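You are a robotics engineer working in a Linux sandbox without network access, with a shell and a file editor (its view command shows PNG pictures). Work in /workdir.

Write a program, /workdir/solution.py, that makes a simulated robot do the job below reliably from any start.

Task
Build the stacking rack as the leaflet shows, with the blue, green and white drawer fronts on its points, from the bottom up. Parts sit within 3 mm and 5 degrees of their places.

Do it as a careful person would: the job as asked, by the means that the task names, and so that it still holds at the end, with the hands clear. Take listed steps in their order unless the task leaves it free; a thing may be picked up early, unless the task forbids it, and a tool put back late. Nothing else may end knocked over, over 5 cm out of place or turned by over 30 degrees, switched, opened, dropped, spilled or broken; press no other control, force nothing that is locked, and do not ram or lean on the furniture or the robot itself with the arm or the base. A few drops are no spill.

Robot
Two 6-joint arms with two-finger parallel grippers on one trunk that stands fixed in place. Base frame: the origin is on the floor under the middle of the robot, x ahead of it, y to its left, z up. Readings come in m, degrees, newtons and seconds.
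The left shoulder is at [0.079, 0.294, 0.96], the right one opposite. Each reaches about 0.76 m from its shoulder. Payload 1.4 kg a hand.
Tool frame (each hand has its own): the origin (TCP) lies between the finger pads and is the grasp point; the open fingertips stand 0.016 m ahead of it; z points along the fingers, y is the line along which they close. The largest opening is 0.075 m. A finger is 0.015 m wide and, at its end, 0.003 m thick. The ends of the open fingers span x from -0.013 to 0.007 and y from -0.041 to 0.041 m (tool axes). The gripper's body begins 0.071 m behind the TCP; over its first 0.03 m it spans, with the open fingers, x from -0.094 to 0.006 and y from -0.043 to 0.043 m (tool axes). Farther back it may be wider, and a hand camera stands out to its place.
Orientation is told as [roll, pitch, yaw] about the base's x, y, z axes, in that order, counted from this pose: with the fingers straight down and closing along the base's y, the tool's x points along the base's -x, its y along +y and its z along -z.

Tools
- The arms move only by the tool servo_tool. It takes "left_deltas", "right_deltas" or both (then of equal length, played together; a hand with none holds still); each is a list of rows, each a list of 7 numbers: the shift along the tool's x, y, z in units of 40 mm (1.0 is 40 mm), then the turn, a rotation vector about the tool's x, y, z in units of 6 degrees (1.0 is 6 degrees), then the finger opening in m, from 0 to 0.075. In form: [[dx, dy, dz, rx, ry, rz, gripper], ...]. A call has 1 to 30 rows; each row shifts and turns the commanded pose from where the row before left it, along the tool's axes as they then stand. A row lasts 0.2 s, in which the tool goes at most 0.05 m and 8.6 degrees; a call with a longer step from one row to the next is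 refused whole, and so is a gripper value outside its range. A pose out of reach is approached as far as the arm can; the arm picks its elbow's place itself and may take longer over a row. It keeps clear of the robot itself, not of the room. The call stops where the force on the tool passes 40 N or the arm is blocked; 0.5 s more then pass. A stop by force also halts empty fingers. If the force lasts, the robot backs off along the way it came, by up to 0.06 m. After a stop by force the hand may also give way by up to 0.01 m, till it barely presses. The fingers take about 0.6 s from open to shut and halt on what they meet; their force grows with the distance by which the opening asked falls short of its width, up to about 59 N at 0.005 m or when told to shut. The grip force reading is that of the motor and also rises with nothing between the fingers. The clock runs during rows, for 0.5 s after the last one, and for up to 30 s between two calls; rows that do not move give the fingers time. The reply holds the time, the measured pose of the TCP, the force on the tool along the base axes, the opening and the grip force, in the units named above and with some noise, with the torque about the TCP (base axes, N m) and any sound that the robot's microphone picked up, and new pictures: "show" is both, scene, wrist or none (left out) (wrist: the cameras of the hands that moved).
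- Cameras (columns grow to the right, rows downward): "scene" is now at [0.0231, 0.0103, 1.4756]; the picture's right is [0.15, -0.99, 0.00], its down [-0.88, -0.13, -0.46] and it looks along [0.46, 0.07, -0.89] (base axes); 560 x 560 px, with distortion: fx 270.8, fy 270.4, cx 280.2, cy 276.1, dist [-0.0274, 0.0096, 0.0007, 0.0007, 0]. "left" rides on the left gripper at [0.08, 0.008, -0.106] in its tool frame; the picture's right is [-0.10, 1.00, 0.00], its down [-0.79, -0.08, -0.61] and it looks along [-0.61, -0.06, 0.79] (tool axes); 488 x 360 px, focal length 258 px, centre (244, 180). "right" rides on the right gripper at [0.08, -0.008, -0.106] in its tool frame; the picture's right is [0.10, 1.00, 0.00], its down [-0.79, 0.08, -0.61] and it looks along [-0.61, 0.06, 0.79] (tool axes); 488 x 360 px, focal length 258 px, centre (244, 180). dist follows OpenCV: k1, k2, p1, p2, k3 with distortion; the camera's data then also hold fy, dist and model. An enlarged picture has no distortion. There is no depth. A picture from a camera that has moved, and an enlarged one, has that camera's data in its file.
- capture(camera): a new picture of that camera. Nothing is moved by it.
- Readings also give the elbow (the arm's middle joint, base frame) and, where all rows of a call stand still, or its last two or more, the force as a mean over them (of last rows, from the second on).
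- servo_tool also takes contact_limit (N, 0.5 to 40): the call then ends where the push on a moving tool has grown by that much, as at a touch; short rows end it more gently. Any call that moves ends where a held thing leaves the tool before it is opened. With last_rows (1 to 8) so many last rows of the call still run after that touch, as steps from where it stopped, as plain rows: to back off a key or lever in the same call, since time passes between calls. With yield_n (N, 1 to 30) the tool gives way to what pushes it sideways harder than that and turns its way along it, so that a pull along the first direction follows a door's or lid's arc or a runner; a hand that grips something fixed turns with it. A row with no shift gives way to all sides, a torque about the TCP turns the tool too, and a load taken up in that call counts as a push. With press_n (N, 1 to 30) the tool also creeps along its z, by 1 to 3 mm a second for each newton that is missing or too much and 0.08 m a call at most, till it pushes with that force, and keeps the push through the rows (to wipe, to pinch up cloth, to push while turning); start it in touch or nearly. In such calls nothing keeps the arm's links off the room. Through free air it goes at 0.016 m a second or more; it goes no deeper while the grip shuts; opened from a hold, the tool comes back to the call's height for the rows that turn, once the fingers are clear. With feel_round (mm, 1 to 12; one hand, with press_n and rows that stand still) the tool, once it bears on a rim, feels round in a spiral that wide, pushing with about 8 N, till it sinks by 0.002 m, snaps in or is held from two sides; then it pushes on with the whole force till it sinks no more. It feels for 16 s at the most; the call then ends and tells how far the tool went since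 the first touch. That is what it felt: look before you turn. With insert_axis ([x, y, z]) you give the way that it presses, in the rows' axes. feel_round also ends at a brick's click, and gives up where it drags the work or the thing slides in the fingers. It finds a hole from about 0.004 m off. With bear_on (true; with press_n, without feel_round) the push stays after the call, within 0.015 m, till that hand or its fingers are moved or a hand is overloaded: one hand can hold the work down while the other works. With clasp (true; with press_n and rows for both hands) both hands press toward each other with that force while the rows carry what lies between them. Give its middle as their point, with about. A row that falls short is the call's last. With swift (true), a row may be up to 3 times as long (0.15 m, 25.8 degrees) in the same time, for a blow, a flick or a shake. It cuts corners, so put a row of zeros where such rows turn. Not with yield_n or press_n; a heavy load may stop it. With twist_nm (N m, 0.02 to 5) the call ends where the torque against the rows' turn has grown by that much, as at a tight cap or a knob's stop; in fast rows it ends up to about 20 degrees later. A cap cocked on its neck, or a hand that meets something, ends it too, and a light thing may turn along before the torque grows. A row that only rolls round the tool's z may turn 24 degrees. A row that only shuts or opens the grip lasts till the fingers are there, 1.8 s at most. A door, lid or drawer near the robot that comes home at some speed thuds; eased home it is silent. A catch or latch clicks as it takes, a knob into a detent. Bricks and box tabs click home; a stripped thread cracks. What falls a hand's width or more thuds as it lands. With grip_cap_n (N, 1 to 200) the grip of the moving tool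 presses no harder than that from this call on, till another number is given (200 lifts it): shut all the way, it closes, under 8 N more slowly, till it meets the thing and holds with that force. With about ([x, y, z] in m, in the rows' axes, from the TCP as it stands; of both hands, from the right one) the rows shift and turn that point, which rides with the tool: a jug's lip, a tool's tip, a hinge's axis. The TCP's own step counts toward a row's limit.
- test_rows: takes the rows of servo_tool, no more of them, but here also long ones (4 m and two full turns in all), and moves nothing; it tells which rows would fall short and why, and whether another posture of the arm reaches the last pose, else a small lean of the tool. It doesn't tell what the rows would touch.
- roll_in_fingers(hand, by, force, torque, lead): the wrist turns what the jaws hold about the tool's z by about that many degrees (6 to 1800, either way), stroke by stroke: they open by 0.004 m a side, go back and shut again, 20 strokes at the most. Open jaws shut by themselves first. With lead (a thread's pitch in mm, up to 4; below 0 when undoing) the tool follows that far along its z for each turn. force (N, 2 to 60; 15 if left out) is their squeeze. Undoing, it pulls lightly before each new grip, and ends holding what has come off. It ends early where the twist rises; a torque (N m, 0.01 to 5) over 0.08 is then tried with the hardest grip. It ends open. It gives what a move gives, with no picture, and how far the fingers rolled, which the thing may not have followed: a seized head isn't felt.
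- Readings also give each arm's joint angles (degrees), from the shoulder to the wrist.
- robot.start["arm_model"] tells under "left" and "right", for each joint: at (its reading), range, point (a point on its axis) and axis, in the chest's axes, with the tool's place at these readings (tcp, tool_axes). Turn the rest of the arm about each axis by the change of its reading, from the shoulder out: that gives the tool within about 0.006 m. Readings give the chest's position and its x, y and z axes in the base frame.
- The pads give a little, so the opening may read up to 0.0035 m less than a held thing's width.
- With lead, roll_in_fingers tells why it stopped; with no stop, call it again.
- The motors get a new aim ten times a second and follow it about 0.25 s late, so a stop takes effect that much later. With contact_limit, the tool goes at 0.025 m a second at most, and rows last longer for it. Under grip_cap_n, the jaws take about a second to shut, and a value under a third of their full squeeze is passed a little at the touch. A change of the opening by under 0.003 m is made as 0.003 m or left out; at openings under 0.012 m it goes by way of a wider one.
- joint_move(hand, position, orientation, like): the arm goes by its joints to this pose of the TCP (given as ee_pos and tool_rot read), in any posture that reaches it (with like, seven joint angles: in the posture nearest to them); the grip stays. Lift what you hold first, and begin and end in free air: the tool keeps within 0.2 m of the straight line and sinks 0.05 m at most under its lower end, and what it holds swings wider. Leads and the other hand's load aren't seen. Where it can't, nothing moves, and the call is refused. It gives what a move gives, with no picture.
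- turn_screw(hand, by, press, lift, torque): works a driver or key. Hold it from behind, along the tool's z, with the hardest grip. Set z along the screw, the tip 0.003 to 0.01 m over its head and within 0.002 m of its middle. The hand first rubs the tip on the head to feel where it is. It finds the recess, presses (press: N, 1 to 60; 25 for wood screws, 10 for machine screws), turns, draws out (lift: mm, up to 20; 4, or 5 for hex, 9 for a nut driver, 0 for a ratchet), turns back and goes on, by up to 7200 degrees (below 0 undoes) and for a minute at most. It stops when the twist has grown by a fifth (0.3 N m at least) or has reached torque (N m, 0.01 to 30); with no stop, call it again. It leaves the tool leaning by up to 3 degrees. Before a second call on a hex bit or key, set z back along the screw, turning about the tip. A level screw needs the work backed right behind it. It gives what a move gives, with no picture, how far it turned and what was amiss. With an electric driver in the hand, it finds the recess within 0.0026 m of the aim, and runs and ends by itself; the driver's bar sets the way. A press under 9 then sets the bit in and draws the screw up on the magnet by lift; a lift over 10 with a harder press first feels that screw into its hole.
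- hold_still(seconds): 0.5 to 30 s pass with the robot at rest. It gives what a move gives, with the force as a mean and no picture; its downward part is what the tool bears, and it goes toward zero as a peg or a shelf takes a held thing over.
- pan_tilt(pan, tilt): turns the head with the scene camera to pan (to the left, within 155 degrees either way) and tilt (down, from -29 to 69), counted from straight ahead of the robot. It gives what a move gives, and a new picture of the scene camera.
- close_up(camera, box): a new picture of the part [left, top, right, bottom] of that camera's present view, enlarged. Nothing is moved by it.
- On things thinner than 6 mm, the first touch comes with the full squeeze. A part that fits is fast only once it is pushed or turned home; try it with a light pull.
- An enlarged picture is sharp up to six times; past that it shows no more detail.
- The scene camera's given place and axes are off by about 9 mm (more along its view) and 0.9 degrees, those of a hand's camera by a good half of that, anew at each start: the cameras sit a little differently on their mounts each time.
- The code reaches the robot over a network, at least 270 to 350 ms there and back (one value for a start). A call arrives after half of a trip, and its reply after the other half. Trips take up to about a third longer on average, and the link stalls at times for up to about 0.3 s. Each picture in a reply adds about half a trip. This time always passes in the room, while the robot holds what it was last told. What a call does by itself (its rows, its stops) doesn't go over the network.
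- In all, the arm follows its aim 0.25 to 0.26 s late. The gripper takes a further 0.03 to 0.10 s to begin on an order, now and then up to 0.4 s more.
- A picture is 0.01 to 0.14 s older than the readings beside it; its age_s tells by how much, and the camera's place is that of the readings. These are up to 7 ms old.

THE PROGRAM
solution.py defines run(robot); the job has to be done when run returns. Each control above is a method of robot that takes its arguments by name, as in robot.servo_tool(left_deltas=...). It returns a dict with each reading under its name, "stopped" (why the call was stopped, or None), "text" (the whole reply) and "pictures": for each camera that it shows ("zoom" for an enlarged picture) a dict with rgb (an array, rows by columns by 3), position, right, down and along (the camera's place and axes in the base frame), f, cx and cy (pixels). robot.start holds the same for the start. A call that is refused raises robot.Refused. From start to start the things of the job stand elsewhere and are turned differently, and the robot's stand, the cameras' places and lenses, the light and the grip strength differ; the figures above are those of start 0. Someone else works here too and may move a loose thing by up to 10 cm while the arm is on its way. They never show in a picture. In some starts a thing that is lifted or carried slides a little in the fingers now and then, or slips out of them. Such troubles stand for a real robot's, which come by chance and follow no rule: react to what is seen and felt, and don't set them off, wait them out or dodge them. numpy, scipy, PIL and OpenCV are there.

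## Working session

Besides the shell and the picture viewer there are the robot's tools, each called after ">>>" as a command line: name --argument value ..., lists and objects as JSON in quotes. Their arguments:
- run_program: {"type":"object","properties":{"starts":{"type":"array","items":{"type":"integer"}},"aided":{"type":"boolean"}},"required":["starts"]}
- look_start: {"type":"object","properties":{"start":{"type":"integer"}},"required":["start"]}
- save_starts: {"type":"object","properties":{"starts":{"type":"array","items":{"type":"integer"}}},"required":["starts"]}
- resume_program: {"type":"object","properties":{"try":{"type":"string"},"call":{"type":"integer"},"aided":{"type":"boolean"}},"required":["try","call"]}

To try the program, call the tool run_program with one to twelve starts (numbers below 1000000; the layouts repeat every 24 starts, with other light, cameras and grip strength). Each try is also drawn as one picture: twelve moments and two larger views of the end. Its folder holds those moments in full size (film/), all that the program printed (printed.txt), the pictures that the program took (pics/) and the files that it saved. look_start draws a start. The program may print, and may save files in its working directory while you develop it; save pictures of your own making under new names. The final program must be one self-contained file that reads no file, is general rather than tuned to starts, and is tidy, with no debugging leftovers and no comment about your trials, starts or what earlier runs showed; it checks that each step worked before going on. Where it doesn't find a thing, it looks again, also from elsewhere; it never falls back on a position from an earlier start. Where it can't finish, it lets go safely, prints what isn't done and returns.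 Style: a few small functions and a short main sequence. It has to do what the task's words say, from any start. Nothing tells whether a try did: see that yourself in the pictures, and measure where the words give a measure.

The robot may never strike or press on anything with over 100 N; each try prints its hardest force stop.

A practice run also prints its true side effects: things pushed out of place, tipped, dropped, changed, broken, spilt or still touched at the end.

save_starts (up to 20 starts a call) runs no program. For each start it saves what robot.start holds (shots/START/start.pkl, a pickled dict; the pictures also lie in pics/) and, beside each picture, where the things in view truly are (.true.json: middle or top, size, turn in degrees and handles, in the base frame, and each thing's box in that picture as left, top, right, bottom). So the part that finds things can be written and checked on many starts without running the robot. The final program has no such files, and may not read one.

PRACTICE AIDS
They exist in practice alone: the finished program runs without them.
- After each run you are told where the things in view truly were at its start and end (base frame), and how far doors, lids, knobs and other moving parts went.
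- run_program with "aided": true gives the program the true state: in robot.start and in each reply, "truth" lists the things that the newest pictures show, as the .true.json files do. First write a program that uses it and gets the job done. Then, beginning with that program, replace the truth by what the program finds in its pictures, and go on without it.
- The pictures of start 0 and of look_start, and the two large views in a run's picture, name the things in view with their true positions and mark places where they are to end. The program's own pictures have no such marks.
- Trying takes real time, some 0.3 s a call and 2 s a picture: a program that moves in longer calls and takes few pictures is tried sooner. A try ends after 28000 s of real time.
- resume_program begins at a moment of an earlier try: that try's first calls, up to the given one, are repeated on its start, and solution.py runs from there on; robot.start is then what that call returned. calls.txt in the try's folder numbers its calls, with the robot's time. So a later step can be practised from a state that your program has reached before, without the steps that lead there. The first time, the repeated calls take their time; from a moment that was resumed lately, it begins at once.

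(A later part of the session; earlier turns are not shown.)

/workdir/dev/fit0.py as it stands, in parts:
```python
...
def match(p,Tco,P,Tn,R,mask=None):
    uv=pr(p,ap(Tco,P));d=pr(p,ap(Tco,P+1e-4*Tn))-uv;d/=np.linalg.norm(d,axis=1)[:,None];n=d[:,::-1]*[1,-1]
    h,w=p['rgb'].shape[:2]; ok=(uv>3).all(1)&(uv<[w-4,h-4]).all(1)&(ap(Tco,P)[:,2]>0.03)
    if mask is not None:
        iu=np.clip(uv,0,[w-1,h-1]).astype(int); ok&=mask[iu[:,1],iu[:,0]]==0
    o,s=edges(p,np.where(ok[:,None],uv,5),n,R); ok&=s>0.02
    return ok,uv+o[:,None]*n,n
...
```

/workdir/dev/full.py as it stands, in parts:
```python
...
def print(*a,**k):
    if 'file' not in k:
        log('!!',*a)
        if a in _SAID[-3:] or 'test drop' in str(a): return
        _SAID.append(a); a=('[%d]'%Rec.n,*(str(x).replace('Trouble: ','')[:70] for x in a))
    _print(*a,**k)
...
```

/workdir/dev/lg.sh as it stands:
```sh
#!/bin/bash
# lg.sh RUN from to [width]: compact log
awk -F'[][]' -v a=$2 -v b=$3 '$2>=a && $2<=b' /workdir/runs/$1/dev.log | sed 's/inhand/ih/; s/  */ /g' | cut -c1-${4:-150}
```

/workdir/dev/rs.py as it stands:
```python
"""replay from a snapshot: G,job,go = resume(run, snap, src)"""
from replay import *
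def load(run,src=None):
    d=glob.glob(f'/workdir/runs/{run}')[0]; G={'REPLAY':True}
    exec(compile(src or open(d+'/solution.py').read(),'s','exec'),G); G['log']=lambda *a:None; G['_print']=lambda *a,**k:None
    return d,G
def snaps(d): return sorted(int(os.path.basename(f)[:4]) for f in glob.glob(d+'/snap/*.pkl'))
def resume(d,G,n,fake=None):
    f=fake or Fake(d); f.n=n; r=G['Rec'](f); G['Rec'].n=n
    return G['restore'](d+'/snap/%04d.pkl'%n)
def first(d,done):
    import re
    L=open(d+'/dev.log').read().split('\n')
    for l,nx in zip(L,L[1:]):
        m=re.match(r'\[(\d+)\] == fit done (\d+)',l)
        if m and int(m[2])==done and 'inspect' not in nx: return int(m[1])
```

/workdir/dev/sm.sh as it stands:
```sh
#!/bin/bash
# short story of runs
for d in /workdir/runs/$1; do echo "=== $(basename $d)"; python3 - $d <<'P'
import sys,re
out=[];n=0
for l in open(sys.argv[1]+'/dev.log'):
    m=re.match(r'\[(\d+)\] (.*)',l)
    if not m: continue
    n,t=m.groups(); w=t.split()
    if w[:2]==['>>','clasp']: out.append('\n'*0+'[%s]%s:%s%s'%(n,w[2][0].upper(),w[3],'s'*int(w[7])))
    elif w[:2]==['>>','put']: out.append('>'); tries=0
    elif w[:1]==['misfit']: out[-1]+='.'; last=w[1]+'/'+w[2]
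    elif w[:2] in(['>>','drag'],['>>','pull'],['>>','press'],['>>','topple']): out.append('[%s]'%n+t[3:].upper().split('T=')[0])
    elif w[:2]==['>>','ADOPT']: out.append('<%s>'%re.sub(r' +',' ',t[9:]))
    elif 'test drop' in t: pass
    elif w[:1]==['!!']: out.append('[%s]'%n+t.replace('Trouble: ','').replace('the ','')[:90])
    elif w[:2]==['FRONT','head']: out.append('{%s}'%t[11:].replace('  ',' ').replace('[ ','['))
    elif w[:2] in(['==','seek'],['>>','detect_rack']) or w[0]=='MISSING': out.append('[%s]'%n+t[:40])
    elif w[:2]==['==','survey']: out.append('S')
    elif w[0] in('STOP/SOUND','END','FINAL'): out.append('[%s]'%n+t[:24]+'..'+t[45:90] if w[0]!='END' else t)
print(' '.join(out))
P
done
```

```bash
cd /workdir/dev; ./sm.sh '030*246'; ./sm.sh '030*250'; ./sm.sh '030*249'; grep -h "FRONT head" ../runs/030*24[0-5]/dev.log | sed 's/  */ /g; s/FRONT head//' | tr '\n' ' ' | cut -c1-3000
```

```text
=== 030_start246
[30]L:ti4 >.. [45]DRAG [-0.02 -0.05 -0.  ] 27  [45]L:ba0 S [79]L:ra10 >........ [103]L:ra11 >........ S [132]L:bl1 >..... S {bl1 [0.2 -0.7] true [-0. -0.]} [156]L:po15 >.... [175]R:po16 >.... [193]L:po17 >..... [210]L:po14 >..... S {bl1 [0.2 0. ] true [-0. -0.]} [234]R:ra9 >.... [252]L:ra8 >.... S {bl1 [-0.1 0.1] true [-0. -0.]} [277]L:gr2 >...... S {gr2 [-0.7 -0.6] true [-1.5 -0.4]} [301]L:po13 >... [320]R:po12 >...... [337]R:po19 >.. [354]L:po19 >.... [371]R:po18 >....... S {gr2 [-0.9 -0.4] true [-1.5 -0.3]} [401]R:ra7 >....... [424]L:ra6s >......................... S {gr2 [-6.2 0. ] true [-7.3 -0.5]} [484]L:wh3 >..... S {wh3 [0.4 0.4] } [507]L:ti4 >................ S {wh3 [0.8 3.4] } [544]L:wh3 >... [558]L:ti5 >....... S {wh3 [-0.6 -2.1] } [582]L:wh3 >.... S {wh3 [0.4 0.1] } [605]!! The rack is built. END calls 605 cpu 64
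=== 030_start250
[30]L:ti4 >.. [44]DRAG [-0.05 -0.01 -0.  ] 19  [44]L:ba0 S [77]L:ra11 >... [93]L:ra8 >... S [116]L:bl1 >... S {bl1 [0.9 -0.1] true [1.3 0.4]} [137]L:po15 >... [156]R:po17 >.... [174]L:po14 >..... [192]R:po16 >..... S {bl1 [1.1 0.6] true [1.3 0.5]} [217]R:ra6 >.... [234]L:ra10 >... S {bl1 [1. 0.5] true [1.3 0.5]} [257]L:gr2 >..... S {gr2 [-0.3 -0.5] true [-0.1 0.1]} [280]R:po12 >..... S {gr2 [-0.6 -0.6] true [-0.6 -0.8]} [305]R:po19 >.... [323]L:po13 >..... [342]R:po18 >.... S {gr2 [-0.7 -0.2] true [-0.6 -0.7]} [366]R:ti5 [374]PULL RA7 [0.03 0.  ] [-0.16 -0.04 -0.  ]  >.... >... [390]R:ra7 [392]!! rail is not where it was expected. S <ra7 0.92/74 table [ 0.73 -0.17 0.74] tilt 0> [401]R:ti5 [409]PULL RA7 [0.03 0.  ] [-0.1  -0.02 -0.  ]  >... >.. S <ra7 0.92/69 table [ 0.7 -0.18 0.74] tilt 0> [430]R:ra7s [438]!! fingers missed rail. S <ra7 0.98/45 lean [ 0.7 -0.18 0.76] tilt 178>.... [447]R:ra7 >.. S <ra7 0.89/65 table [ 0.64 -0.18 0.74] tilt 0> [470]R:ra7 >.... [488]R:ti5 [496]PULL RA9 [-0.03 -0.  ] [-0.08 -0.05 -0.  ]  >.. >.. S [517]R:ra9s [520]!! rail is not where it was expected. S [529]R:ti5 [537]PULL RA9 [-0.03 -0.  ] [-0.04 -0.09 -0.  ]  > [539]!! rail is not where it was expected. >.. S [555]R:ti5 [563]PULL RA9 [-0.03 -0.  ] [-0.04 -0.09 -0.  ]  >. [567]!! rail is not where it was expected. >.. S [583]R:ti5 [591]PULL RA9 [-0.03 -0.  ] [ 0.   -0.05 -0.  ]  >.. >.. [604]R:ra9s [606]!! rail is not where it was expected. S <ra9 0.84/37 table [0.67 0.08 0.74] tilt 0> [615]R:ra9s [622]!! fingers cannot be brought to rail. S <ra9 0.85/39 table [0.67 0.08 0.74] tilt 0> [631]R:ra9s [638]!! fingers cannot be brought to rail. S [647]R:ra9 [654]!! fingers cannot be brought to rail. S [663]R:ra9s >............................. S [730]>> detect_rack  t=0 {gr2 [6.1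 0.4] true [6.3 1.3]} [730]L:wh3 >.... S {wh3 [0.2 -0.2] } [753]L:ti5 >....... S {wh3 [0.7 2.5] } [779]L:wh3 >..... [795]L:ti4 >........ S {wh3 [-1.3 -2.5] } [820]L:wh3 >...... S {wh3 [1.3 0. ] } [845]!! The rack is built. END calls 845 cpu 148
=== 030_start249
[30]DRAG [-0.02 -0.01  0.  ] 9  [30]L:ba0 S [56]L:ra11 [60]!! rail is not where it was expected. S <ra11 0.86/56 table [ 0.33 -0.14 0.74] tilt 0> [69]L:ra9 >.... [87]L:ra11 >.... S [109]L:bl1 >... S {bl1 [-0.5 1.4] true [-0.6 1.3]} [130]L:po14 >... [147]R:po12 >... [163]L:po13 >... [179]R:po17 >.... S {bl1 [-0.6 1.8] true [-0.6 1.3]} [202]L:bl1 >... S {bl1 [-0.3 -0.6] true [-0.4 -0.9]} [225]L:ra10 >............... [260]R:ra6 >...... S {bl1 [-0.4 -0.7] true [-0.4 -0.9]} [287]L:gr2 >..... S {gr2 [-1. -1.1] true [-1.4 -0.5]} [311]L:po15 >.... [330]R:po16 >..... [348]L:po18 >... [365]R:po19 >... S {gr2 [-0.9 -1.1] true [-1.8 -1.4]} [388]R:ra8s >.... [406]L:ti4 [415]PULL RA7 [0.03 0.  ] [-0.11  0.11 -0.  ]  >..... >.. S [438]== seek done 15 <ra7 0.90/25 table [0.74 0.09 0.74] tilt 0> [462]L:ti4 [470]PULL RA7 [0.03 0.  ] [-0.11  0.11 -0.  ]  >.... >.. [485]L:ra7s [487]!! rail is not where it was expected. S <ra7 0.90/45 table [0.71 0.11 0.74] tilt 0> [496]L:ti5 [504]PULL RA7 [0.03 0.  ] [-0.12  0.11 -0.  ]  >... >.. S <ra7 0.98/38 lean [0.67 0.14 0.76] tilt 177>.. [525]!! a rail is out of reach. S.. [531]!! a rail is out of reach. S.. [537]!! a rail is out of reach. S.. [543]!! a rail is out of reach. S.. [549]!! a rail is out of reach. S.. [555]!! a rail is out of reach. S.. [561]!! a rail is out of reach. S.. [567]!! a rail is out of reach. S.. [573]!! a rail is out of reach. S.. [579]!! a rail is out of reach. [579]!! Giving up: work makes no headway. [579]!! Not fitted: rail, white front, tie, tie. END calls 579 cpu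 101
[158]  bl1 [0.3 0.2] true [0. 0.] [227]  bl1 [0.2 0.4] true [-0. -0.] [266]  bl1 [-0.3 0.3] true [-0. -0.] [289]  gr2 [1.7 1.3] true [2. 0.8] [310]  gr2 [ 1.9 -0.2] true [ 2.1 -0.6] [392]  gr2 [ 1.8 -0.2] true [ 2.1 -0.6] [471]  gr2 [ 2. -0.3] true [ 2.1 -0.5] [501]  wh3 [1.2 0.3]  [549]  wh3 [ 1.4 -2.4]  [572]  wh3 [ 1.6 -0.6]  [142]  bl1 [-1.6 -0.8] true [-2.8 -0.7] [222]  bl1 [-1.6 -0.5] true [-2.8 -0.6] [269]  bl1 [-1.8 -0.5] true [-2.8 -0.6] [295]  gr2 [-0.2 0.1] true [-1. 0.6] [374]  gr2 [-0.2 0.2] true [-0.7 -0.8] [413]  gr2 [-0.2 0.2] true [-0.6 -0.8] [436]  wh3 [-0.3 -0.8]  [475]  wh3 [-1.2 -2.8]  [496]  wh3 [-0.4 -0.3]  [174]  bl1 [1. 1.] true [0.8 0.5] [242]  bl1 [1. 1.1] true [0.8 0.5] [283]  bl1 [0.5 0.9] true [0.8 0.6] [332]  gr2 [-1. 0.5] true [-1.5 0.1] [392]  gr2 [-1.4 0.7] true [-1.5 0.1] [414]  gr2 [-1.5 0.7] true [-1.5 0.2] [476]  gr2 [-1.3 0.5] true [-1.5 0.2] [499]  wh3 [0.4 1.8] true [ 85. 226.7] [520]  wh3 [-0.8 -0. ] true [ 85. 226.7] [545]  wh3 [-0.3 2.6] true [ 85. 226.7] [581]  wh3 [-0.6 -1.3] true [ 85. 226.7] [148]  bl1 [0.8 1. ] true [0.5 0.8] [219]  bl1 [0.9 1.2] true [0.5 0.8] [261]  bl1 [0.9 1.2] true [0.5 0.8] [284]  gr2 [-0.5 1.3] true [-1.2 1.8] [366]  gr2 [-0.5 1.8] true [-0.4 1.3] [388]  gr2 [-0.2 -0.7] true [-0.6 -0.9] [444]  gr2 [-0.4 -0.8] true [-0.7 -1. ] [466]  wh3 [-0.4 -0.3] true [-0.3 -0.2] [506]  wh3 [-0.4 -1.2] true [-1.1 0.4] [138]  bl1 [-0.1 0.1] true [-0.8 0.6] [209]  bl1 [-0.2 0.2] true [-0.8 0.6] [313]  bl1 [-0.5 0.1] true [-0.8 0.6] [335]  gr2 [0.5 1.2] true [-0.3 1.4] [414]  gr2 [0.6 1.5] true [1.1 1.6] [475]  gr2 [0.8 1.2] true [1.1 1.6] [500]  wh3 [0.1 0. ]  [527]  wh3 [0. 2.8]  [564]  wh3 [-0.5 -1.1]  [178]  bl1 [0. 0.5] true [-0. 0.] [256]  bl1 [0.1 0.6] true [0. 0.] [298]  bl1 [-0.2 0.5] true [0. 0.] [321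]  gr2 [3.3 0.1] true [ 4.2 -0.5] [346]  gr2 [1.2 0.3] true [ 1.4 -0.1] [429]  gr2 [1.1 0.7] true [ 1.4 -0.1] [514]  gr2 [1. 0.3] true [ 1.4 -0.1] [536]  wh3 [ 0.5 -0.2]  [609]  wh3 [ 0.9 -1.2]  
```

```bash
cd /workdir; cat src/h_plan.py
```

```text
# ---------------------------------------------------------------- grips

GAPE = 14 * MM      # how much wider than a part the fingers open
TIGHT = 2.5         # the cost of a grip that may well fail
ASIDE = 4.0         # the cost of having to put a part aside; an easy grip costs about 0.3
RELAY = 5.5         # the cost of laying a part down and taking it anew


class Grips:
    """Ways to hold a kind of part, as tool poses in its axes.

    A grip may come in askew, from its entry pose; the jaws then swing the part square.
    A blind grip will not do for seating the part, since the camera would not see the pins.
    Grips for a fallen part go in and out along the fingers. They come with rests: pairs of a pose in which
    the part can be let go, and the one into which it then drops.
    """

    def __init__(self, kind, symmetry, rows, rests=None):
        self.shape, self.turns = SHAPES[kind], turn(2, np.arange(symmetry) * 2 * np.pi / symmetry)
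        self.rests = rests
        own = Solids([(self.shape, np.eye(4))])
        rows = [row for row in rows if (own.distance(apply(row[0], HAND[:, :3]), 0.05) > HAND[:, 3] + 5 * MM).all()] or rows
        self.poses, self.swings, self.widths, self.spans, self.costs, self.blind = map(np.array, zip(*rows))
        self.entries = self.swings[:, -1] @ self.poses


def grip_row(x, y, floor, heading, pitch, width, cost=0.0, by_tip=False, skew=0, back=0, blind=False):
    """A grip at (x, y) with the fingertips at the floor's height, or drawn back from there along the fingers.

    With by_tip the fingertips are at (x, y), and not the TCP.
    """
    tool = turn(1, np.pi - pitch * DEG)
    tips = apply(tool, np.array([[6.5, 0, 16], [-5, 0, 16], [0, 0, 16]]))
    lead = by_tip * tips[0 if pitch > 15 else 2, 0]
    pose = shift(x * MM, y * MM, (floor - tips[:, 2].min()) * MM) @ turn(2, heading * DEG) @ shift(-lead * MM) @ tool
    swing = shift(x * MM) @ turn(2, np.linspace(0, skew, 4) * DEG) @ shift(-x * MM)
    span = width / np.cos(skew * DEG) + 30 * abs(np.tan(skew * DEG))
    cost += 0.6 * ((pitch - 15) / 40) ** 2 + abs(skew) / 30
    return pose @ shift(z=-back * MM), swing, width * MM, span * MM, cost, blind


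def fallen_rows(rest, places, floor, width, cost, skews=(0,)):
    """Grips from above, from either end, on a part that lies tipped over. The cost depends on the lean along it."""
    rows = [grip_row(x, 0, floor, heading, pitch, width, cost(pitch if heading else -pitch) + (x / 70) ** 2, True, skew)
            for x in places for heading in (0, 180) for pitch in (-42, -32, -15, 0, 15, 30, 42, 54)
            for skew in skews if pitch > 20 or not skew]
    return [(invert(rest) @ pose, invert(rest) @ swing @ rest, *others) for pose, swing, *others in rows]


PITCHES = (-40, -25, -10, 0, 10, 18, 26, 34, 42, 48, 54)
GRIPS = {
    'base': Grips('base', 2, [grip_row(x, y, 24, heading, pitch, 10) for x, y in PINS[:2]
                              for heading in range(0, 360, 20) for pitch in (0, 15, 30, 42, 50)]),
    'rail': Grips('rail', 2, [*(grip_row(x, 0, 3, 0, pitch, 26, (x / 50) ** 2, True)
                                for x in (-68, -45, -20, 0, 20, 45) for pitch in PITCHES),
                              *(grip_row(x, 0, 3, 0, pitch, 26, (x / 50) ** 2, True, skew)
                                for x in (-58, -30, 0) for pitch in PITCHES[5:-1] for skew in (-35, -20, 20, 35))]),
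    'tie': Grips('tie', 2, [grip_row(x, 0, 6.5, 0, pitch, 25, ((x + 32) / 25) ** 2 + (pitch / 45) ** 2, True,
                                     blind=x > -20 or pitch < 10)
                            for x in (-70, -45, -32, -12, 12) for pitch in PITCHES]),
    'post': Grips('post', 24, [*(grip_row(0, 0, 35, 0, pitch, 22) for pitch in PITCHES),
                               *(grip_row(0, 0, 35, 0, pitch, 22, 1.5, back=11) for pitch in (-42, -36, 54, 60))]),
    'front': Grips('front', 2, [grip_row(0, 0, 22, heading, pitch, 22, abs(np.cos(heading * DEG)) ** 0.5 * (pitch / 32) ** 2)
                                for heading in range(0, 180, 15) for pitch in PITCHES[2:]]),
}
RAKES = Grips('tie', 2, [grip_row(-72, 0, 3, 0, pitch, 25, 0, True) for pitch in PITCHES[5:]])
PRESSES = Grips('tie', 2, [grip_row(x, 0, 12, heading, pitch, 0, abs(x) / 30, True)
                           for x in (0, -20) for heading in range(0, 180, 30) for pitch in PITCHES[3:-1]])
# A rail or tie is righted by taking it by its faces and letting it go tilted so far that it drops on its bottom.
FALLEN = {
    'rail': Grips('rail', 2, [*fallen_rows(TIPPED['rail'][0], (-60, 0, 60), 16, 12, lambda _: 0),
                              *fallen_rows(TIPPED['rail'][2], (-60, 0, 60), 4, 27, lambda _: RELAY),
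                              *fallen_rows(TIPPED['rail'][4], (-60, 0, 60), 13, 26, lambda _: RELAY)],
                  [(tipped(0, 45, 6, 13.5), np.eye(4)), *((tipped(0, angle, 6, height), TIPPED['rail'][2])
                                                        for angle, height in ((138.5, 13), (165, 16)))]),
    'tie': Grips('tie', 2, fallen_rows(TIPPED['tie'][0], (-70, -35, 0, 35, 70), 15.5, 12, lambda _: 0),
                 [(tipped(0, 45, 6, 13), np.eye(4))]),
    'post': Grips('post', 24, [*fallen_rows(TIPPED['post'][0], (-22, 20), 3.5, 22, lambda lean: RELAY * (lean < 30)),
                               *fallen_rows(TIPPED['post'][0], (0,), 3.5, 22, lambda lean: RELAY * (lean < 30), (-40, 0, 40)),
                               *fallen_rows(TIPPED['post'][0], (48,), 5, 10, lambda lean: RELAY)],
                  [(rest, rest) for rest in (np.eye(4), TIPPED['post'][0])]),
}


def grips_for(part):
    return FALLEN[part.kind] if part.tipped() and part.kind in FALLEN else GRIPS[part.kind]


class Scene:
    """What has to be kept clear of: fixed things, and parts that can be put aside at a cost."""

    def __init__(self, world, fixed, movable=()):
        self.world, self.placed, self.fixed = world, fixed, Solids(fixed)
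        self.movable = {part: Solids([part.placed()]) for part in movable}

    def gaps(self, balls):
        return {part: solids.distance(balls[..., :3], 0.07) - balls[..., 3] for part, solids in self.movable.items()}

    def blockers(self, balls):
        return [part for part, gaps in self.gaps(balls).items() if gaps.min() <= 0]

    def arm_cost(self, balls):
        """A cost for each set of balls that grows as things come near; infinite if a fixed thing is in the way."""
        def nearness(gaps):
            cost = 12 * (balls[..., 3] * np.clip(1 - gaps / (16 * MM), 0, 1) ** 3).sum(-1)
            return np.where(gaps.min(-1) > 0, np.minimum(cost, ASIDE - 1), np.inf)

        return (nearness(self.world.clearance(balls, self.fixed))
                + sum(np.minimum(nearness(gaps), ASIDE) for gaps in self.gaps(balls).values()))

    def ground_cost(self, balls):
        """The same for a part that slides over the table."""
        edge = np.minimum(self.world.inland[cells(balls)], self.world.leeway[cells(balls)])
        free = (np.minimum(edge, self.fixed.distance(balls[..., :3], 0.07)) > balls[..., 3]).all(-1)
        return np.where(free, 0, np.inf) + sum(ASIDE * (gaps.min(-1) <= 0) for gaps in self.gaps(balls).values())


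def ground(shape, poses, margin):
    """Balls that cover the ground under a run of poses."""
    balls = place_balls(poses, shape.ground + [0, 0, 0, margin])
    return balls.reshape(balls.shape[:-3] + (-1, 4))


def posture_cost(arm, tools, rise):
    """Joint angles for the tool poses, and a cost that grows near the limits, there or the rise higher."""
    q = arm.joints(tools)
    room = np.minimum(arm.room(q), arm.room(arm.joints(shift(z=rise) @ tools)) + 2 * DEG)
    return q, np.where(room > 4 * DEG, 2 * np.exp(-np.abs(room) / (6 * DEG)), np.inf)


def grip_costs(arms, grips, pose, scene=None, taking=False, useful=None, rise=0.02, gape=GAPE):
    """How awkward each arm, turn of the part and grip is at the pose; infinite where it can't be."""
    poses = pose[..., None, :, :] @ grips.turns
    costs = np.full(pose.shape[:-2] + (len(arms), len(grips.turns), len(grips.poses)), np.inf)
    for i, arm in enumerate(arms):
        chosen = np.flatnonzero(np.isfinite(grips.costs if useful is None else useful[i]))
        tools = poses[..., None, :, :] @ (grips.entries if taking else grips.poses)[chosen]
        q, cost = posture_cost(arm, tools, rise)
        openings = (grips.spans if taking else grips.widths)[chosen] + gape
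        for opening in np.unique(openings) if scene else ():
            these = np.isfinite(cost) & (openings == opening)
            if these.any():
                cost[these] += scene.arm_cost(arm.space(q[these], opening))
        costs[..., i, :, :][..., chosen] = cost + taking * grips.costs[chosen]
    askew = grips.spans > grips.widths
    if scene and taking and askew.any():
        costs[..., askew] += scene.ground_cost(ground(grips.shape, poses[:, None, None] @ grips.swings[askew, 1:], 5 * MM))
    return costs


def cheapest(costs):
    return np.unravel_index(np.argmin(costs), costs.shape)


# ---------------------------------------------------------------- the leaflet

class Descent:
    """How a part is lowered onto a seat (mm).

    It is lined up above the seat to within a tolerance, let go at the drop's height after a push beyond it,
    and has arrived if it is lower than a limit and nearer than the slack.
    """

    def __init__(self, above, tolerance, push, limit, slack=9.0, drop=0, sight=30, gape=GAPE, pinned=False):
        self.above, self.tolerance, self.push, self.limit = above * MM, tolerance * MM, push * MM, limit * MM
        self.slack, self.drop, self.gape, self.pinned = slack * MM, drop * MM, gape, pinned
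        self.rise, self.sight = self.above - self.drop + 8 * MM, self.above + sight * MM


DESCENTS = {'rail': Descent(34, 1.4, 2.5, 22, pinned=True), 'post': Descent(22, 1.4, 2.5, 10, pinned=True),
            'tie': Descent(22, 1.2, 2, 11.7, slack=6, drop=13, sight=10, gape=-5 * MM, pinned=True), 'front': Descent(7, 1.3, 2, 4, slack=2),
            'table': Descent(18, 4, 4, 8, slack=14), 'hook': Descent(12, 2, 2.5, 4.5)}


class Step:
    """One part's seat in the base's axes, and the part that is in it."""

    def __init__(self, name, x, y, z, heading=0):
        self.name, self.kind = name, name.split()[-1]
        self.seat, self.descent = shift(x * MM, y * MM, z * MM) @ turn(2, heading * DEG), DESCENTS[self.kind]
        self.part, self.tries, self.presses = None, 0, 0

    def done(self):
        return bool(self.part and self.part.step is self)

    def offset(self):
        return norm((invert(self.seat) @ self.part.local)[:3, 3])

    def sits(self):
        """Whether its part is measured to be in the seat; the demand is eased with each try."""
        leeway = 2 + self.tries if self.descent.pinned else min(1.5 + 0.3 * self.tries, 2.7)
        return self.done() and self.offset() < leeway * MM


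def leaflet():
    """The steps in the leaflet's order, in groups whose own order is free.

    A front is also in the group after it, since the fingers may shift it then.
    """
    groups = []
    for name, z in zip(FRONTS, (20, 94, 168)):
        front = Step(name, 0, 0, z + 22)
        groups += [[Step('rail', x, 0, z, 90) for x in (-85, 85)], [front],
                   [front, *(Step('post', x, y, z + 12) for x, y in PINS)]]
    groups[-1][1:] = [Step('tie', 0, y, 180) for y in (-64, 64)]
    return groups


# ---------------------------------------------------------------- plans

class Hold:
    """One arm and one grip: the cheapest in a table of costs by arm, turn of the part and grip."""

    def __init__(self, arms, grips, costs):
        self.side, twist, self.row = cheapest(costs)
        self.arm, self.grips, self.cost = arms[self.side], grips, costs.min()
        self.turn, self.width, self.span = grips.turns[twist], grips.widths[self.row], grips.spans[self.row]
        self.pose, self.entry = self.turn @ grips.poses[self.row], self.turn @ grips.entries[self.row]

    def only(self, costs):
        """The table with nothing left in it but this arm and grip."""
        kept = np.full_like(costs, np.inf)
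        kept[self.side, :, self.row] = costs[self.side, :, self.row]
        return kept

    def space(self, poses, gape=GAPE):
        """What the arm takes up when it holds the part at the poses."""
        return self.arm.space(self.arm.joints(poses @ self.pose), self.width + gape).reshape(-1, 4)

    def entry_space(self, pose):
        """What the arm and the swinging part take up as the part is gripped."""
        swing = ground(self.grips.shape, pose @ self.turn @ self.grips.swings[self.row, 1:], 5 * MM)
        return np.r_[self.arm.space(self.arm.joints(pose @ self.entry), self.span + GAPE),
                     swing if self.span > self.width else NO_BALLS]


# A way to rake a rail. With a use, the tie first has to be laid so that it can be taken for that.
Pull = collections.namedtuple('Pull', 'cost rail point heading way tie hold space use', defaults=[None] * 8)


def free_spots(world, shape, rest, solids, avoid, random):
    """Poses on the table that are clear of the solids and of the balls to avoid, and the gap around each."""
    x, y, heading = random.uniform((0.2, -0.7, 0), (0.7, 0.95, 2 * np.pi), (int(3000 * len(shape.ground) ** 0.7), 3)).T
    spots = world.table.pose() @ shift(x, y) @ turn(2, heading) @ rest
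    balls = place_balls(spots, shape.ground)
    edge = np.minimum(world.inland[cells(balls)], world.leeway[cells(balls)]) - 10 * MM
    gaps = (np.minimum(edge, solids.distance(balls[..., :3], 0.07)) - balls[..., 3]).min(1)
    top = world.table.pose()[2, 3] + shape.edges[:, 2].max()
    for ball in avoid[avoid[:, 2] - avoid[:, 3] < top + 10 * MM]:
        near = np.flatnonzero((gaps > 0) & (norm(spots[:, :2, 3] - ball[:2]) < 0.2))
        across = np.maximum(norm(balls[near, :, :2] - ball[:2]) - balls[near, :, 3], 0).min(1)
        gaps[near] = np.minimum(gaps[near], np.hypot(across, max(ball[2] - top, 0)) - ball[3] + 4 * MM)
    kept = np.flatnonzero(gaps > 12 * MM)[:500]
    return spots[kept], gaps[kept]


def trail(pose, point, ways, slowness):
    """Poses through which a part swings into line as it is pulled along each way by one of its points."""
    ways = ways[..., None, :] * np.linspace(0, 1, 9)[:, None]
    first = bearing(-pose[:3, :2] @ point) - bearing(-ways[..., -1:, :])
    lag = np.tan(first / 2)
    angles = 2 * (np.arctan(lag * np.exp(-norm(ways) / slowness)) - np.arctan(lag))
    return shift(ways[..., 0], ways[..., 1]) @ pose @ shift(*point) @ turn(2, angles) @ shift(*-point)


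def hook_pose(rail, point, heading):
    """A tie's pose, sloping down along the heading, with its far hole on the rail's point."""
    return upright(rail @ shift(*point, 16 * MM)) @ turn(2, heading) @ turn(1, 10 * DEG) @ shift(-85 * MM)
```

```bash
cd /workdir/dev; ./lg.sh '030*246' 424 484 125 | grep -v "misfit" | sed 's/ see cam[0-9.]*mm.[0-9.]*//; s/po[0-9]*:[0-9.]* //g' | cut -c1-120; cat rv.py
```

```text
[424] >> clasp left ra6 cost 2.3 skew 1 pitch 48 at [0.67 0.2 0.74] grip [-38. 0. 19.] head -0 t=1042
[427] ra9:0.89 ra10:0.79 ra7:0.82 ba0:0.91 bl1:0.89 gr2:0.73 *ra6:0.89
[428] bl1:0.92 ra10:0.85 ba0:0.78 ra9:0.80 *ra6:0.80
[433] bl1:0.94 ra10:0.78 ba0:0.87 ra9:0.89 gr2:0.90 *ra6:0.86 ih [-1.1 -0.3 1.1 -0.2 1.
[433] >> put ra6 [0.48 0.25 0.91] t=1063
[435] gr2:0.95 ra7:0.91 *ra6:0.87 ih [ 0.1 -0.3 -0. -0.3 0. 0. ]
[436] gr2:0.93 ra7:0.94 *ra6:0.90 ih [ 0.1 0. 0. -0.1 0. -0.1]
[436] VEC [-0.1 -1.2 35.9 -0.3 -0.4]
[437] gr2:0.93 ra7:0.94 *ra6:0.88 ih [-0. -0. -0. -0. 0. -0.1]
[437] VEC [-0.5 0.6 32.8 0.1 0.1]
[438] gr2:0.93 ra7:0.94 *ra6:0.88 ih [-0.1 -0. 0. -0.1 -0.1 -0.1]
[438] VEC [ 8.4 -5.2 25.4 -0.2 -3.8]
[440] gr2:0.90 ra7:0.96 *ra6:0.88 ih [ 0.1 0. -0.1 -0.1 -0.2 -0.1]
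[440] VEC [ 7.3 -5.2 32.6 -0.5 -3. ]
[442] gr2:0.87 ra7:0.92 *ra6:0.91 ih [ 0.1 0. -0.1 -0. -0.1 -0. ]
[443] gr2:0.89 ra7:0.96 *ra6:0.90 ih [ 0.1 -0. -0. 0. -0. -0. ]
[443] VEC [ 1.3 1. 33.1 0.1 0. ]
[444] gr2:0.86 ra7:0.95 *ra6:0.88 ih [ 0.1 0. -0. 0. -0. 0. ]
[444] VEC [-0.5 -1.7 35.4 -0.1 0.2]
[445] gr2:0.90 ra7:0.97 *ra6:0.88 ih [ 0.1 0. 0. 0. 0. -0. ]
[445] VEC [-0. -0.4 33.3 -0.2 0.1]
[446] gr2:0.85 ra7:0.95 *ra6:0.87 ih [-0.1 0. 0. 0. -0. -0. ]
[446] VEC [ 14.6 -14.4 38.1 0.5 -5.8]
[448] gr2:0.78 ra7:0.97 *ra6:0.87 ih [-0. 0.1 -0. 0. -0. -0. ]
[448] VEC [ 14.5 -15.1 38.3 0.4 -6. ]
[450] gr2:0.88 ra7:0.95 *ra6:0.89 ih [ 0.1 -0. 0. 0. -0. 0. ]
[451] gr2:0.85 ra7:0.97 *ra6:0.87 ih [ 0. 0. -0. 0. -0.1 -0. ]
[451] VEC [ 1.2 0.1 32.9 0. 0.4]
[452] gr2:0.82 ra7:0.96 *ra6:0.88 ih [-0.1 0. 0. 0. -0. -0. ]
[452] VEC [ 18.4 -14.7 38.3 0.3 -5.8]
[454] gr2:0.82 ra7:0.95 *ra6:0.88 ih [-0. 0. 0. 0. -0. -0.]
[454] VEC [ 18.4 -15. 38.3 0.3 -5.8]
[456] gr2:0.95 ra7:0.92 *ra6:0.88 ih [ 0. -0. -0. 0. -0. 0.]
[457] gr2:0.92 ra7:0.98 *ra6:0.86 ih [-0. -0. 0. 0. 0. 0.]
[457] VEC [-0.3 1.1 37.1 0.6 -0.3]
[458] gr2:0.88 ra7:0.98 *ra6:0.89 ih [-0. -0. -0. 0. -0. 0.]
[458] VEC [-0.1 1.6 33.6 0. 0.1]
[459] gr2:0.85 ra7:0.96 *ra6:0.86 ih [-0. 0. 0.1 0. 0. -0. ]
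[459] VEC [ 14.7 -12.4 37.6 0.5 -5.7]
[461] gr2:0.82 ra7:0.96 *ra6:0.87 ih [-0. 0.1 -0. 0. -0. -0. ]
[461] VEC [ 14.5 -12.9 37.7 0.4 -5.8]
[463] gr2:0.94 ra7:0.89 *ra6:0.87 ih [ 0.1 -0.1 -0.1 -0. -0.1 0.1]
[464] gr2:0.90 ra7:0.98 *ra6:0.89 ih [ 0. 0. 0. 0. -0. -0.]
[464] VEC [ 0.2 0.4 34.1 -0.1 -0. ]
[465] gr2:0.90 ra7:0.97 *ra6:0.91 ih [ 0. 0. -0. -0. -0. -0.]
[465] VEC [-1.3 -3.4 34.7 -0.2 -0. ]
[466] gr2:0.89 ra7:0.97 *ra6:0.86 ih [ 0.1 -0. -0. 0. -0. -0. ]
[466] VEC [-0.8 -2.5 33.4 0.1 0.2]
[467] gr2:0.90 ra7:0.97 *ra6:0.88 ih [-0. 0. 0.1 -0. -0. -0. ]
[467] VEC [ 19. -19.6 38.2 0.4 -6.3]
[469] gr2:0.90 ra7:0.97 *ra6:0.89 ih [-0. 0. 0. 0. -0. -0.]
[469] VEC [ 18.9 -19.5 38.3 0.4 -6.3]
[471] gr2:0.94 ra7:0.89 *ra6:0.87 ih [-0.1 -0. -0. -0. -0. 0. ]
[472] gr2:0.93 ra7:0.93 *ra6:0.88 ih [ 0. 0. 0. 0. -0. 0.]
[472] VEC [-2.3 2.8 33.8 0.2 0.1]
[473] gr2:0.93 ra7:0.92 *ra6:0.88 ih [ 0.1 0. -0. -0. -0. -0. ]
[473] VEC [-2.3 0.1 34.6 -0.1 -0.1]
[474] gr2:0.86 bl1:0.91 ra7:0.91 *ra6:0.92 ih [-0.1 -0. 0.1 0. -0. 0. ]
[474] VEC [-0.1 -0. 0.9 0.3 -0.6]
[474] >> release width 25.1 t=1162
[477] gr2:0.96 ra7:0.91 *ra6:0.89
[477] == fit done 16
[477] == inspect done 16
[477] FRONT wrist gr2 [-6. 0.1] true [-7.3 -0.4]
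[477] == survey done 16
[484] ti4:0.91 ti5:0.90 wh3:0.98 gr2:0.97 ba0:0.97 bl1:0.88 ra9:0.88 po16:0.9
[484] FRONT head gr2 [-6.2 0. ] true [-7.3 -0.5]
[484] offs ra7 [-0. 0.3 0. ] ra6 [ 0.4 -0.3 -0.1] True
[484] == rescue done 16
[484] == fit done 16
[484] >> clasp left wh3 cost 0.1 skew 0 pitch 26 at [0.39 0.52 0.74] grip [ 0. 0. 39.] head 90 t=0
"""rv.py RUN n..: overlays, replayed from the last snapshot before the first n (env NEW=1: with the present source)"""
from rs import *
ns=list(map(int,sys.argv[2:])); src=source()+''.join(open(f).read() for f in('hooks.py','full.py')) if os.environ.get('NEW') else None
d,G=load(sys.argv[1],src); os.environ['UPTO']=str(max(ns)); ims=[];lab=[]
if os.environ.get('V'): G['log']=lambda *a:print(G['Rec'].n,*a)
def on_view(world,view,balls,out):
    if G['Rec'].n not in ns or G['Rec'].n in lab: return
    sc=float(os.environ.get('SC',1.3)); lab.append(G['Rec'].n)
    if view.size[0]<600:
        b=(np.array(eval(os.environ.get('BOX','(0,0,488,360)')))*sc).astype(int); o=overlay(G,world,view,balls,sc,out) if not os.environ.get('RAW') else np.array(Image.fromarray(view.rgb).resize((int(488*sc),int(360*sc)),Image.BICUBIC)); ims.append(o[b[1]:b[3],b[0]:b[2]])
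    else:
        z=float(os.environ.get('HZ',1.5)); o=overlay(G,world,view,balls,z,out) if not os.environ.get('RAW') else np.array(Image.fromarray(view.rgb).resize(tuple((view.size*z).astype(int)),Image.BICUBIC))
        at=world.base.pose()[:3,3]+[0,0,.14] if not os.environ.get('AT') else np.array(eval(os.environ['AT']))
        u,v=(view.project(G['apply'](G['invert'](view.camera.pose()),at[None]))[0]*z).astype(int); w,h=int(244*sc),int(180*sc)
        ims.append(o[max(v-h,0):v+h,max(u-w,0):u+w])
G['ON_VIEW']=on_view
job=resume(d,G,max(s for s in snaps(d) if s<min(ns))); G['JOB']=job
try: job.build()
except End: pass
except Exception as e: print('EXC',repr(e))
mont(ims,'/workdir/v/a.png',min(len(ims),int(os.environ.get('COLS',2))),1,lab)
```

```bash
cd /workdir/dev; cat > cl.py <<'E'
import pickle,sys,glob,numpy as np
np.set_printoptions(precision=1,suppress=True,linewidth=200)
d=glob.glob('/workdir/runs/'+sys.argv[1])[0]; a,b=map(int,sys.argv[2:4]); f=open(d+'/calls.pkl','rb')
for n in range(b+1):
    name,k,r=pickle.load(f)
    if n>=a and name=='servo_tool':
        s='left' if 'left_deltas' in k else 'right'; rows=np.array(k[s+'_deltas'])
        print(n,s[0],len(rows),'sum',(rows[:,:6].sum(0)*[40,40,40,6,6,6]),'q',np.array(r[s+'_joint angles'])[[0,1,3,4,5,6]],'p',np.array(r[s+'_ee_pos'])*1e3,'F',np.array(r[s+'_force']),'w%.1f'%(r[s+'_grip_width']*1e3))
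E
python3 cl.py '030*246' 436 452; python3 cl.py '030*246' 473 474; SC=1.2 COLS=2 python3 rv.py '030*246' 437 438 445 446
```

```text
436 l 10 sum [ 26.2 -23.5  20.1   0.    0.6   0.2] q [ 20.8   2.4 114.   25.6 123.   38.2] p [448.9 224.4 967.1] F [-0.9  0.5 -0.5] w25.1
437 l 9 sum [ 1.1  0.9  1.4 -0.1  0.3 -0.3] q [ 20.6   2.5 114.3  25.6 122.6  38.7] p [448.  224.8 964.5] F [-0.2 -0.5  0.3] w25.1
438 l 16 sum [28.1  1.5 24.2  0.   0.2  0.2] q [ 21.    3.5 118.5  15.8 124.2  38.7] p [461.3 221.7 953.4] F [-1.6 -1.1  8.9] w25.1
439 l 5 sum [-37.6 -11.3 -18.4   1.5  -4.2  -2.6] q [ 21.1   3.2 116.2  19.2 124.3  38.6] p [460.3 222.  962.6] F [ 1.2  0.3 -0.9] w25.1
440 l 1 sum [0. 0. 0. 0. 0. 0.] q [ 21.1   3.2 116.2  19.2 124.3  38.6] p [460.3 222.  962.7] F [ 0.5 -0.1  0.3] w25.1
441 l 4 sum [-17.9  28.3 -24.2  -2.2   3.3   1.8] q [ 18.5  -1.4 111.8  31.1 122.3  37.1] p [440.7 242.9 993.6] F [ 1.7 -1.5 -0.4] w25.1
442 l 1 sum [0. 0. 0. 0. 0. 0.] q [ 18.3  -1.3 111.8  31.2 122.2  37.1] p [440.4 243.7 993.5] F [-0.7  0.2 -0.6] w25.1
443 l 10 sum [ 22.9 -19.4  24.3   1.3  -0.2   0.3] q [ 19.8   2.6 115.4  22.8 122.2  37.5] p [453.4 228.3 962.7] F [-0.9  0.4 -0.2] w25.1
444 l 9 sum [-0.1 -1.9 -2.   0.1  0.1  0.2] q [ 20.2   2.7 114.5  23.8 122.3  37.7] p [453.2 225.4 965.1] F [0.4 0.2 0.6] w25.1
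445 l 9 sum [ 0.5  1.1  0.8 -0.1 -0.2 -0.1] q [ 20.1   2.6 115.3  23.  122.3  37.5] p [453.  227.  962.9] F [-0.7 -0.3  1.4] w25.1
446 l 16 sum [28.8  3.  23.6 -0.2  0.3  0.1] q [ 20.3   2.8 119.3  11.  123.4  37.6] p [472.9 220.9 963.9] F [-2.  -0.7 10.2] w25.1
447 l 1 sum [0. 0. 0. 0. 0. 0.] q [ 20.3   2.8 119.3  11.  123.4  37.6] p [473.  220.8 964.1] F [-0.7 -0.2  9.2] w25.1
448 l 1 sum [0. 0. 0. 0. 0. 0.] q [ 20.3   2.8 119.3  11.  123.4  37.6] p [473.1 220.8 964.1] F [-1.7 -0.1  9.7] w25.1
449 l 4 sum [-58.1  16.4 -41.9  -0.3  -0.2   0.3] q [ 17.3  -1.6 113.6  28.  121.3  34.9] p [444.1 248.1 989.3] F [-0.7  0.3 -1.2] w25.1
450 l 1 sum [0. 0. 0. 0. 0. 0.] q [ 17.3  -1.6 113.6  28.  121.3  34.9] p [444.1 248.1 989.3] F [ 0.  -0.6 -0.2] w25.1
451 l 10 sum [ 23.2 -21.4  21.1   0.5  -0.   -0.6] q [ 19.7   2.9 114.8  23.  121.9  37.3] p [454.9 228.2 962.9] F [ 0.8 -0.1  0.9] w25.1
452 l 16 sum [27.7  2.5 23.6 -0.1 -0.1  0.4] q [ 19.7   3.1 118.9  10.5 122.8  36.7] p [476.6 223.4 964.5] F [-1.  -0.6  9.7] w25.1
473 l 9 sum [ 0.1 -2.6 -0.3  0.2 -0.1  0.1] q [ 21.1   2.  115.1  24.6 123.6  38.7] p [447.8 224.7 965.6] F [-0.8  0.2  0. ] w25.1
474 l 16 sum [29.4  2.2 24.2 -0.1  0.3  0.2] q [ 21.2   4.5 120.8  16.1 124.   38.8] p [449.2 224.1 931.6] F [-0.2 -0.1  1.3] w25.1
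```

View /workdir/v/a.png

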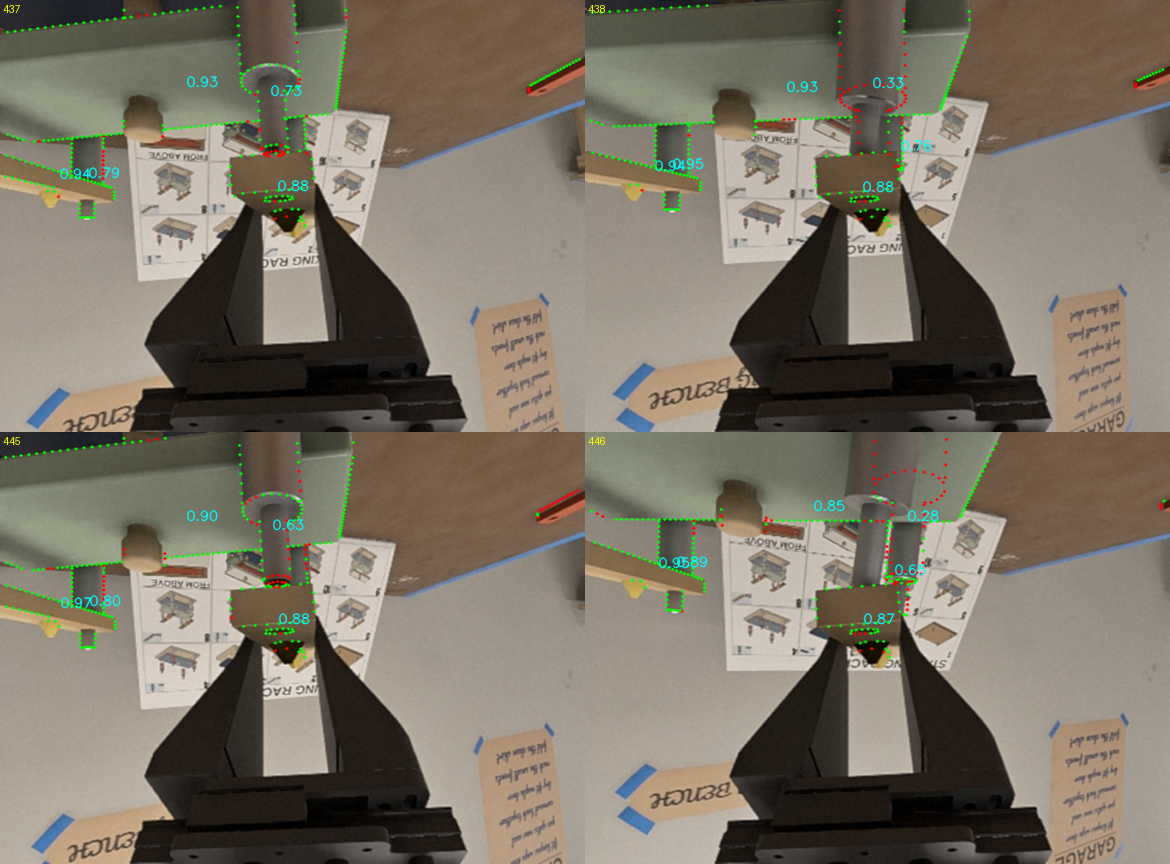

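```bash
cd /workdir/dev; cat > st.py <<'E'
import re,glob,sys,numpy as np,collections
rows=[]
for d in sorted(sum((glob.glob('/workdir/runs/'+p) for p in sys.argv[1:]),[])):
    try: L=open(d+'/dev.log').read().split('\n')
    except: continue
    cur=None
    for l in L:
        m=re.match(r'\[(\d+)\] >> clasp (\w+) (\w+) cost \S+ skew (\d) pitch (\d+).*grip \[\s*(\S+)',l)
        if m: g=(m[2],m[3],int(m[4]),int(m[5]),float(m[6])); cur=None; continue
        m=re.match(r'\[(\d+)\] >> put (ra\d+) \[\s*(\S+)\s+(\S+)\s+(\S+)\]',l)
        if m and float(m[5])>.75: cur=dict(run=d[-12:].replace('_start',':'),n=int(m[1]),g=g,z=float(m[5]),v=[],ok=False); rows.append(cur); continue
        if cur is None: continue
        m=re.match(r'\[(\d+)\]\s+VEC \[(.*)\]',l)
        if m: cur['v'].append((int(m[1]),np.array(m[2].split(),float)))
        if '>> release' in l: cur['ok']=True; cur['end']=int(l[1:l.index(']')]); cur=None
        elif '!!' in l: cur['end']=int(l[1:l.index(']')]); cur=None
tab=collections.defaultdict(list)
for r in rows:
    if not r['v']: continue
    # a failed sink: the misfit before was lined up, and the reading after is high and not lined up by a hover
    n=r['end']-r['n']; tries=1+max(0,(n-7+2)//7)
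    r['tries']=tries; tab[r['g'][3],round(r['z'],2)>.77].append(tries if r['ok'] or tries>2 else 0)
for k in sorted(tab): print(k,len(tab[k]),dict(sorted(collections.Counter(tab[k]).items())))
for r in rows:
    if r.get('tries',0)>=2: print(r['run'],r['n'],r['g'],r['z'],r['tries'],r['ok'],r['v'][-1][1])
E
python3 st.py '02[3-9]*' '030*'
```

```text
(10, False) 1 {1: 1}
(18, False) 42 {0: 2, 1: 39, 2: 1}
(18, True) 22 {0: 1, 1: 20, 6: 1}
(26, False) 25 {0: 3, 1: 17, 2: 5}
(26, True) 17 {0: 2, 1: 15}
(34, False) 4 {1: 3, 2: 1}
(34, True) 23 {1: 22, 3: 1}
(42, False) 2 {1: 2}
(42, True) 22 {1: 21, 3: 1}
(48, False) 1 {1: 1}
(48, True) 38 {1: 34, 2: 1, 5: 1, 6: 2}
027:168 426 ('left', 'ra6', 1, 48, -66.0) 0.91 2 True [-0.5  0.8  0.8  0.1 -0.1]
027:171 393 ('left', 'ra7', 1, 42, -6.0) 0.91 3 True [ 4.   0.2  0.3 -0.3 -0.4]
027:174 86 ('left', 'ra11', 0, 26, -1.0) 0.76 2 True [-0.2 -0.1  0.3 -0.1  0. ]
027:176 111 ('left', 'ra8', 0, 34, -4.0) 0.76 2 True [ 0.9 -0.2 -0.2 -0.  -0.3]
027:179 37 ('left', 'ra11', 0, 26, -1.0) 0.76 2 True [ 0.1 -0.3  0.3 -0.1 -0.2]
027:179 196 ('right', 'ra7', 0, 48, -76.0) 0.83 5 True [-2.6  2.1 -4.5  0.9  4.4]
028:198 94 ('left', 'ra10', 0, 26, -1.0) 0.76 2 True [ 0.1 -0.3  0.  -0.1 -0.1]
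030:244 217 ('left', 'ra6', 0, 18, 1.0) 0.83 6 False [ 3.8  3.4 32.2  0.7 -2.8]
030:246 88 ('left', 'ra10', 0, 26, -1.0) 0.76 2 True [ 0.2 -0.2  0.1 -0.  -0.2]
030:246 110 ('left', 'ra11', 0, 18, 1.0) 0.76 2 True [ 0.3 -0.1 -0.  -0.1  0.1]
030:246 433 ('left', 'ra6', 1, 48, -38.0) 0.91 6 True [-0.1 -0.   0.9  0.3 -0.6]
030:248 112 ('left', 'ra8', 0, 26, -1.0) 0.76 2 True [ 0.7 -0.3 -0.2 -0.1 -0.1]
030:249 233 ('left', 'ra10', 0, 34, -4.0) 0.83 3 True [ 0.6 -0.7  0.1 -0.2 -0.2]
030:250 674 ('right', 'ra9', 1, 48, -66.0) 0.91 6 True [-1.9 -0.7  1.3 -0.1 -0.5]
```

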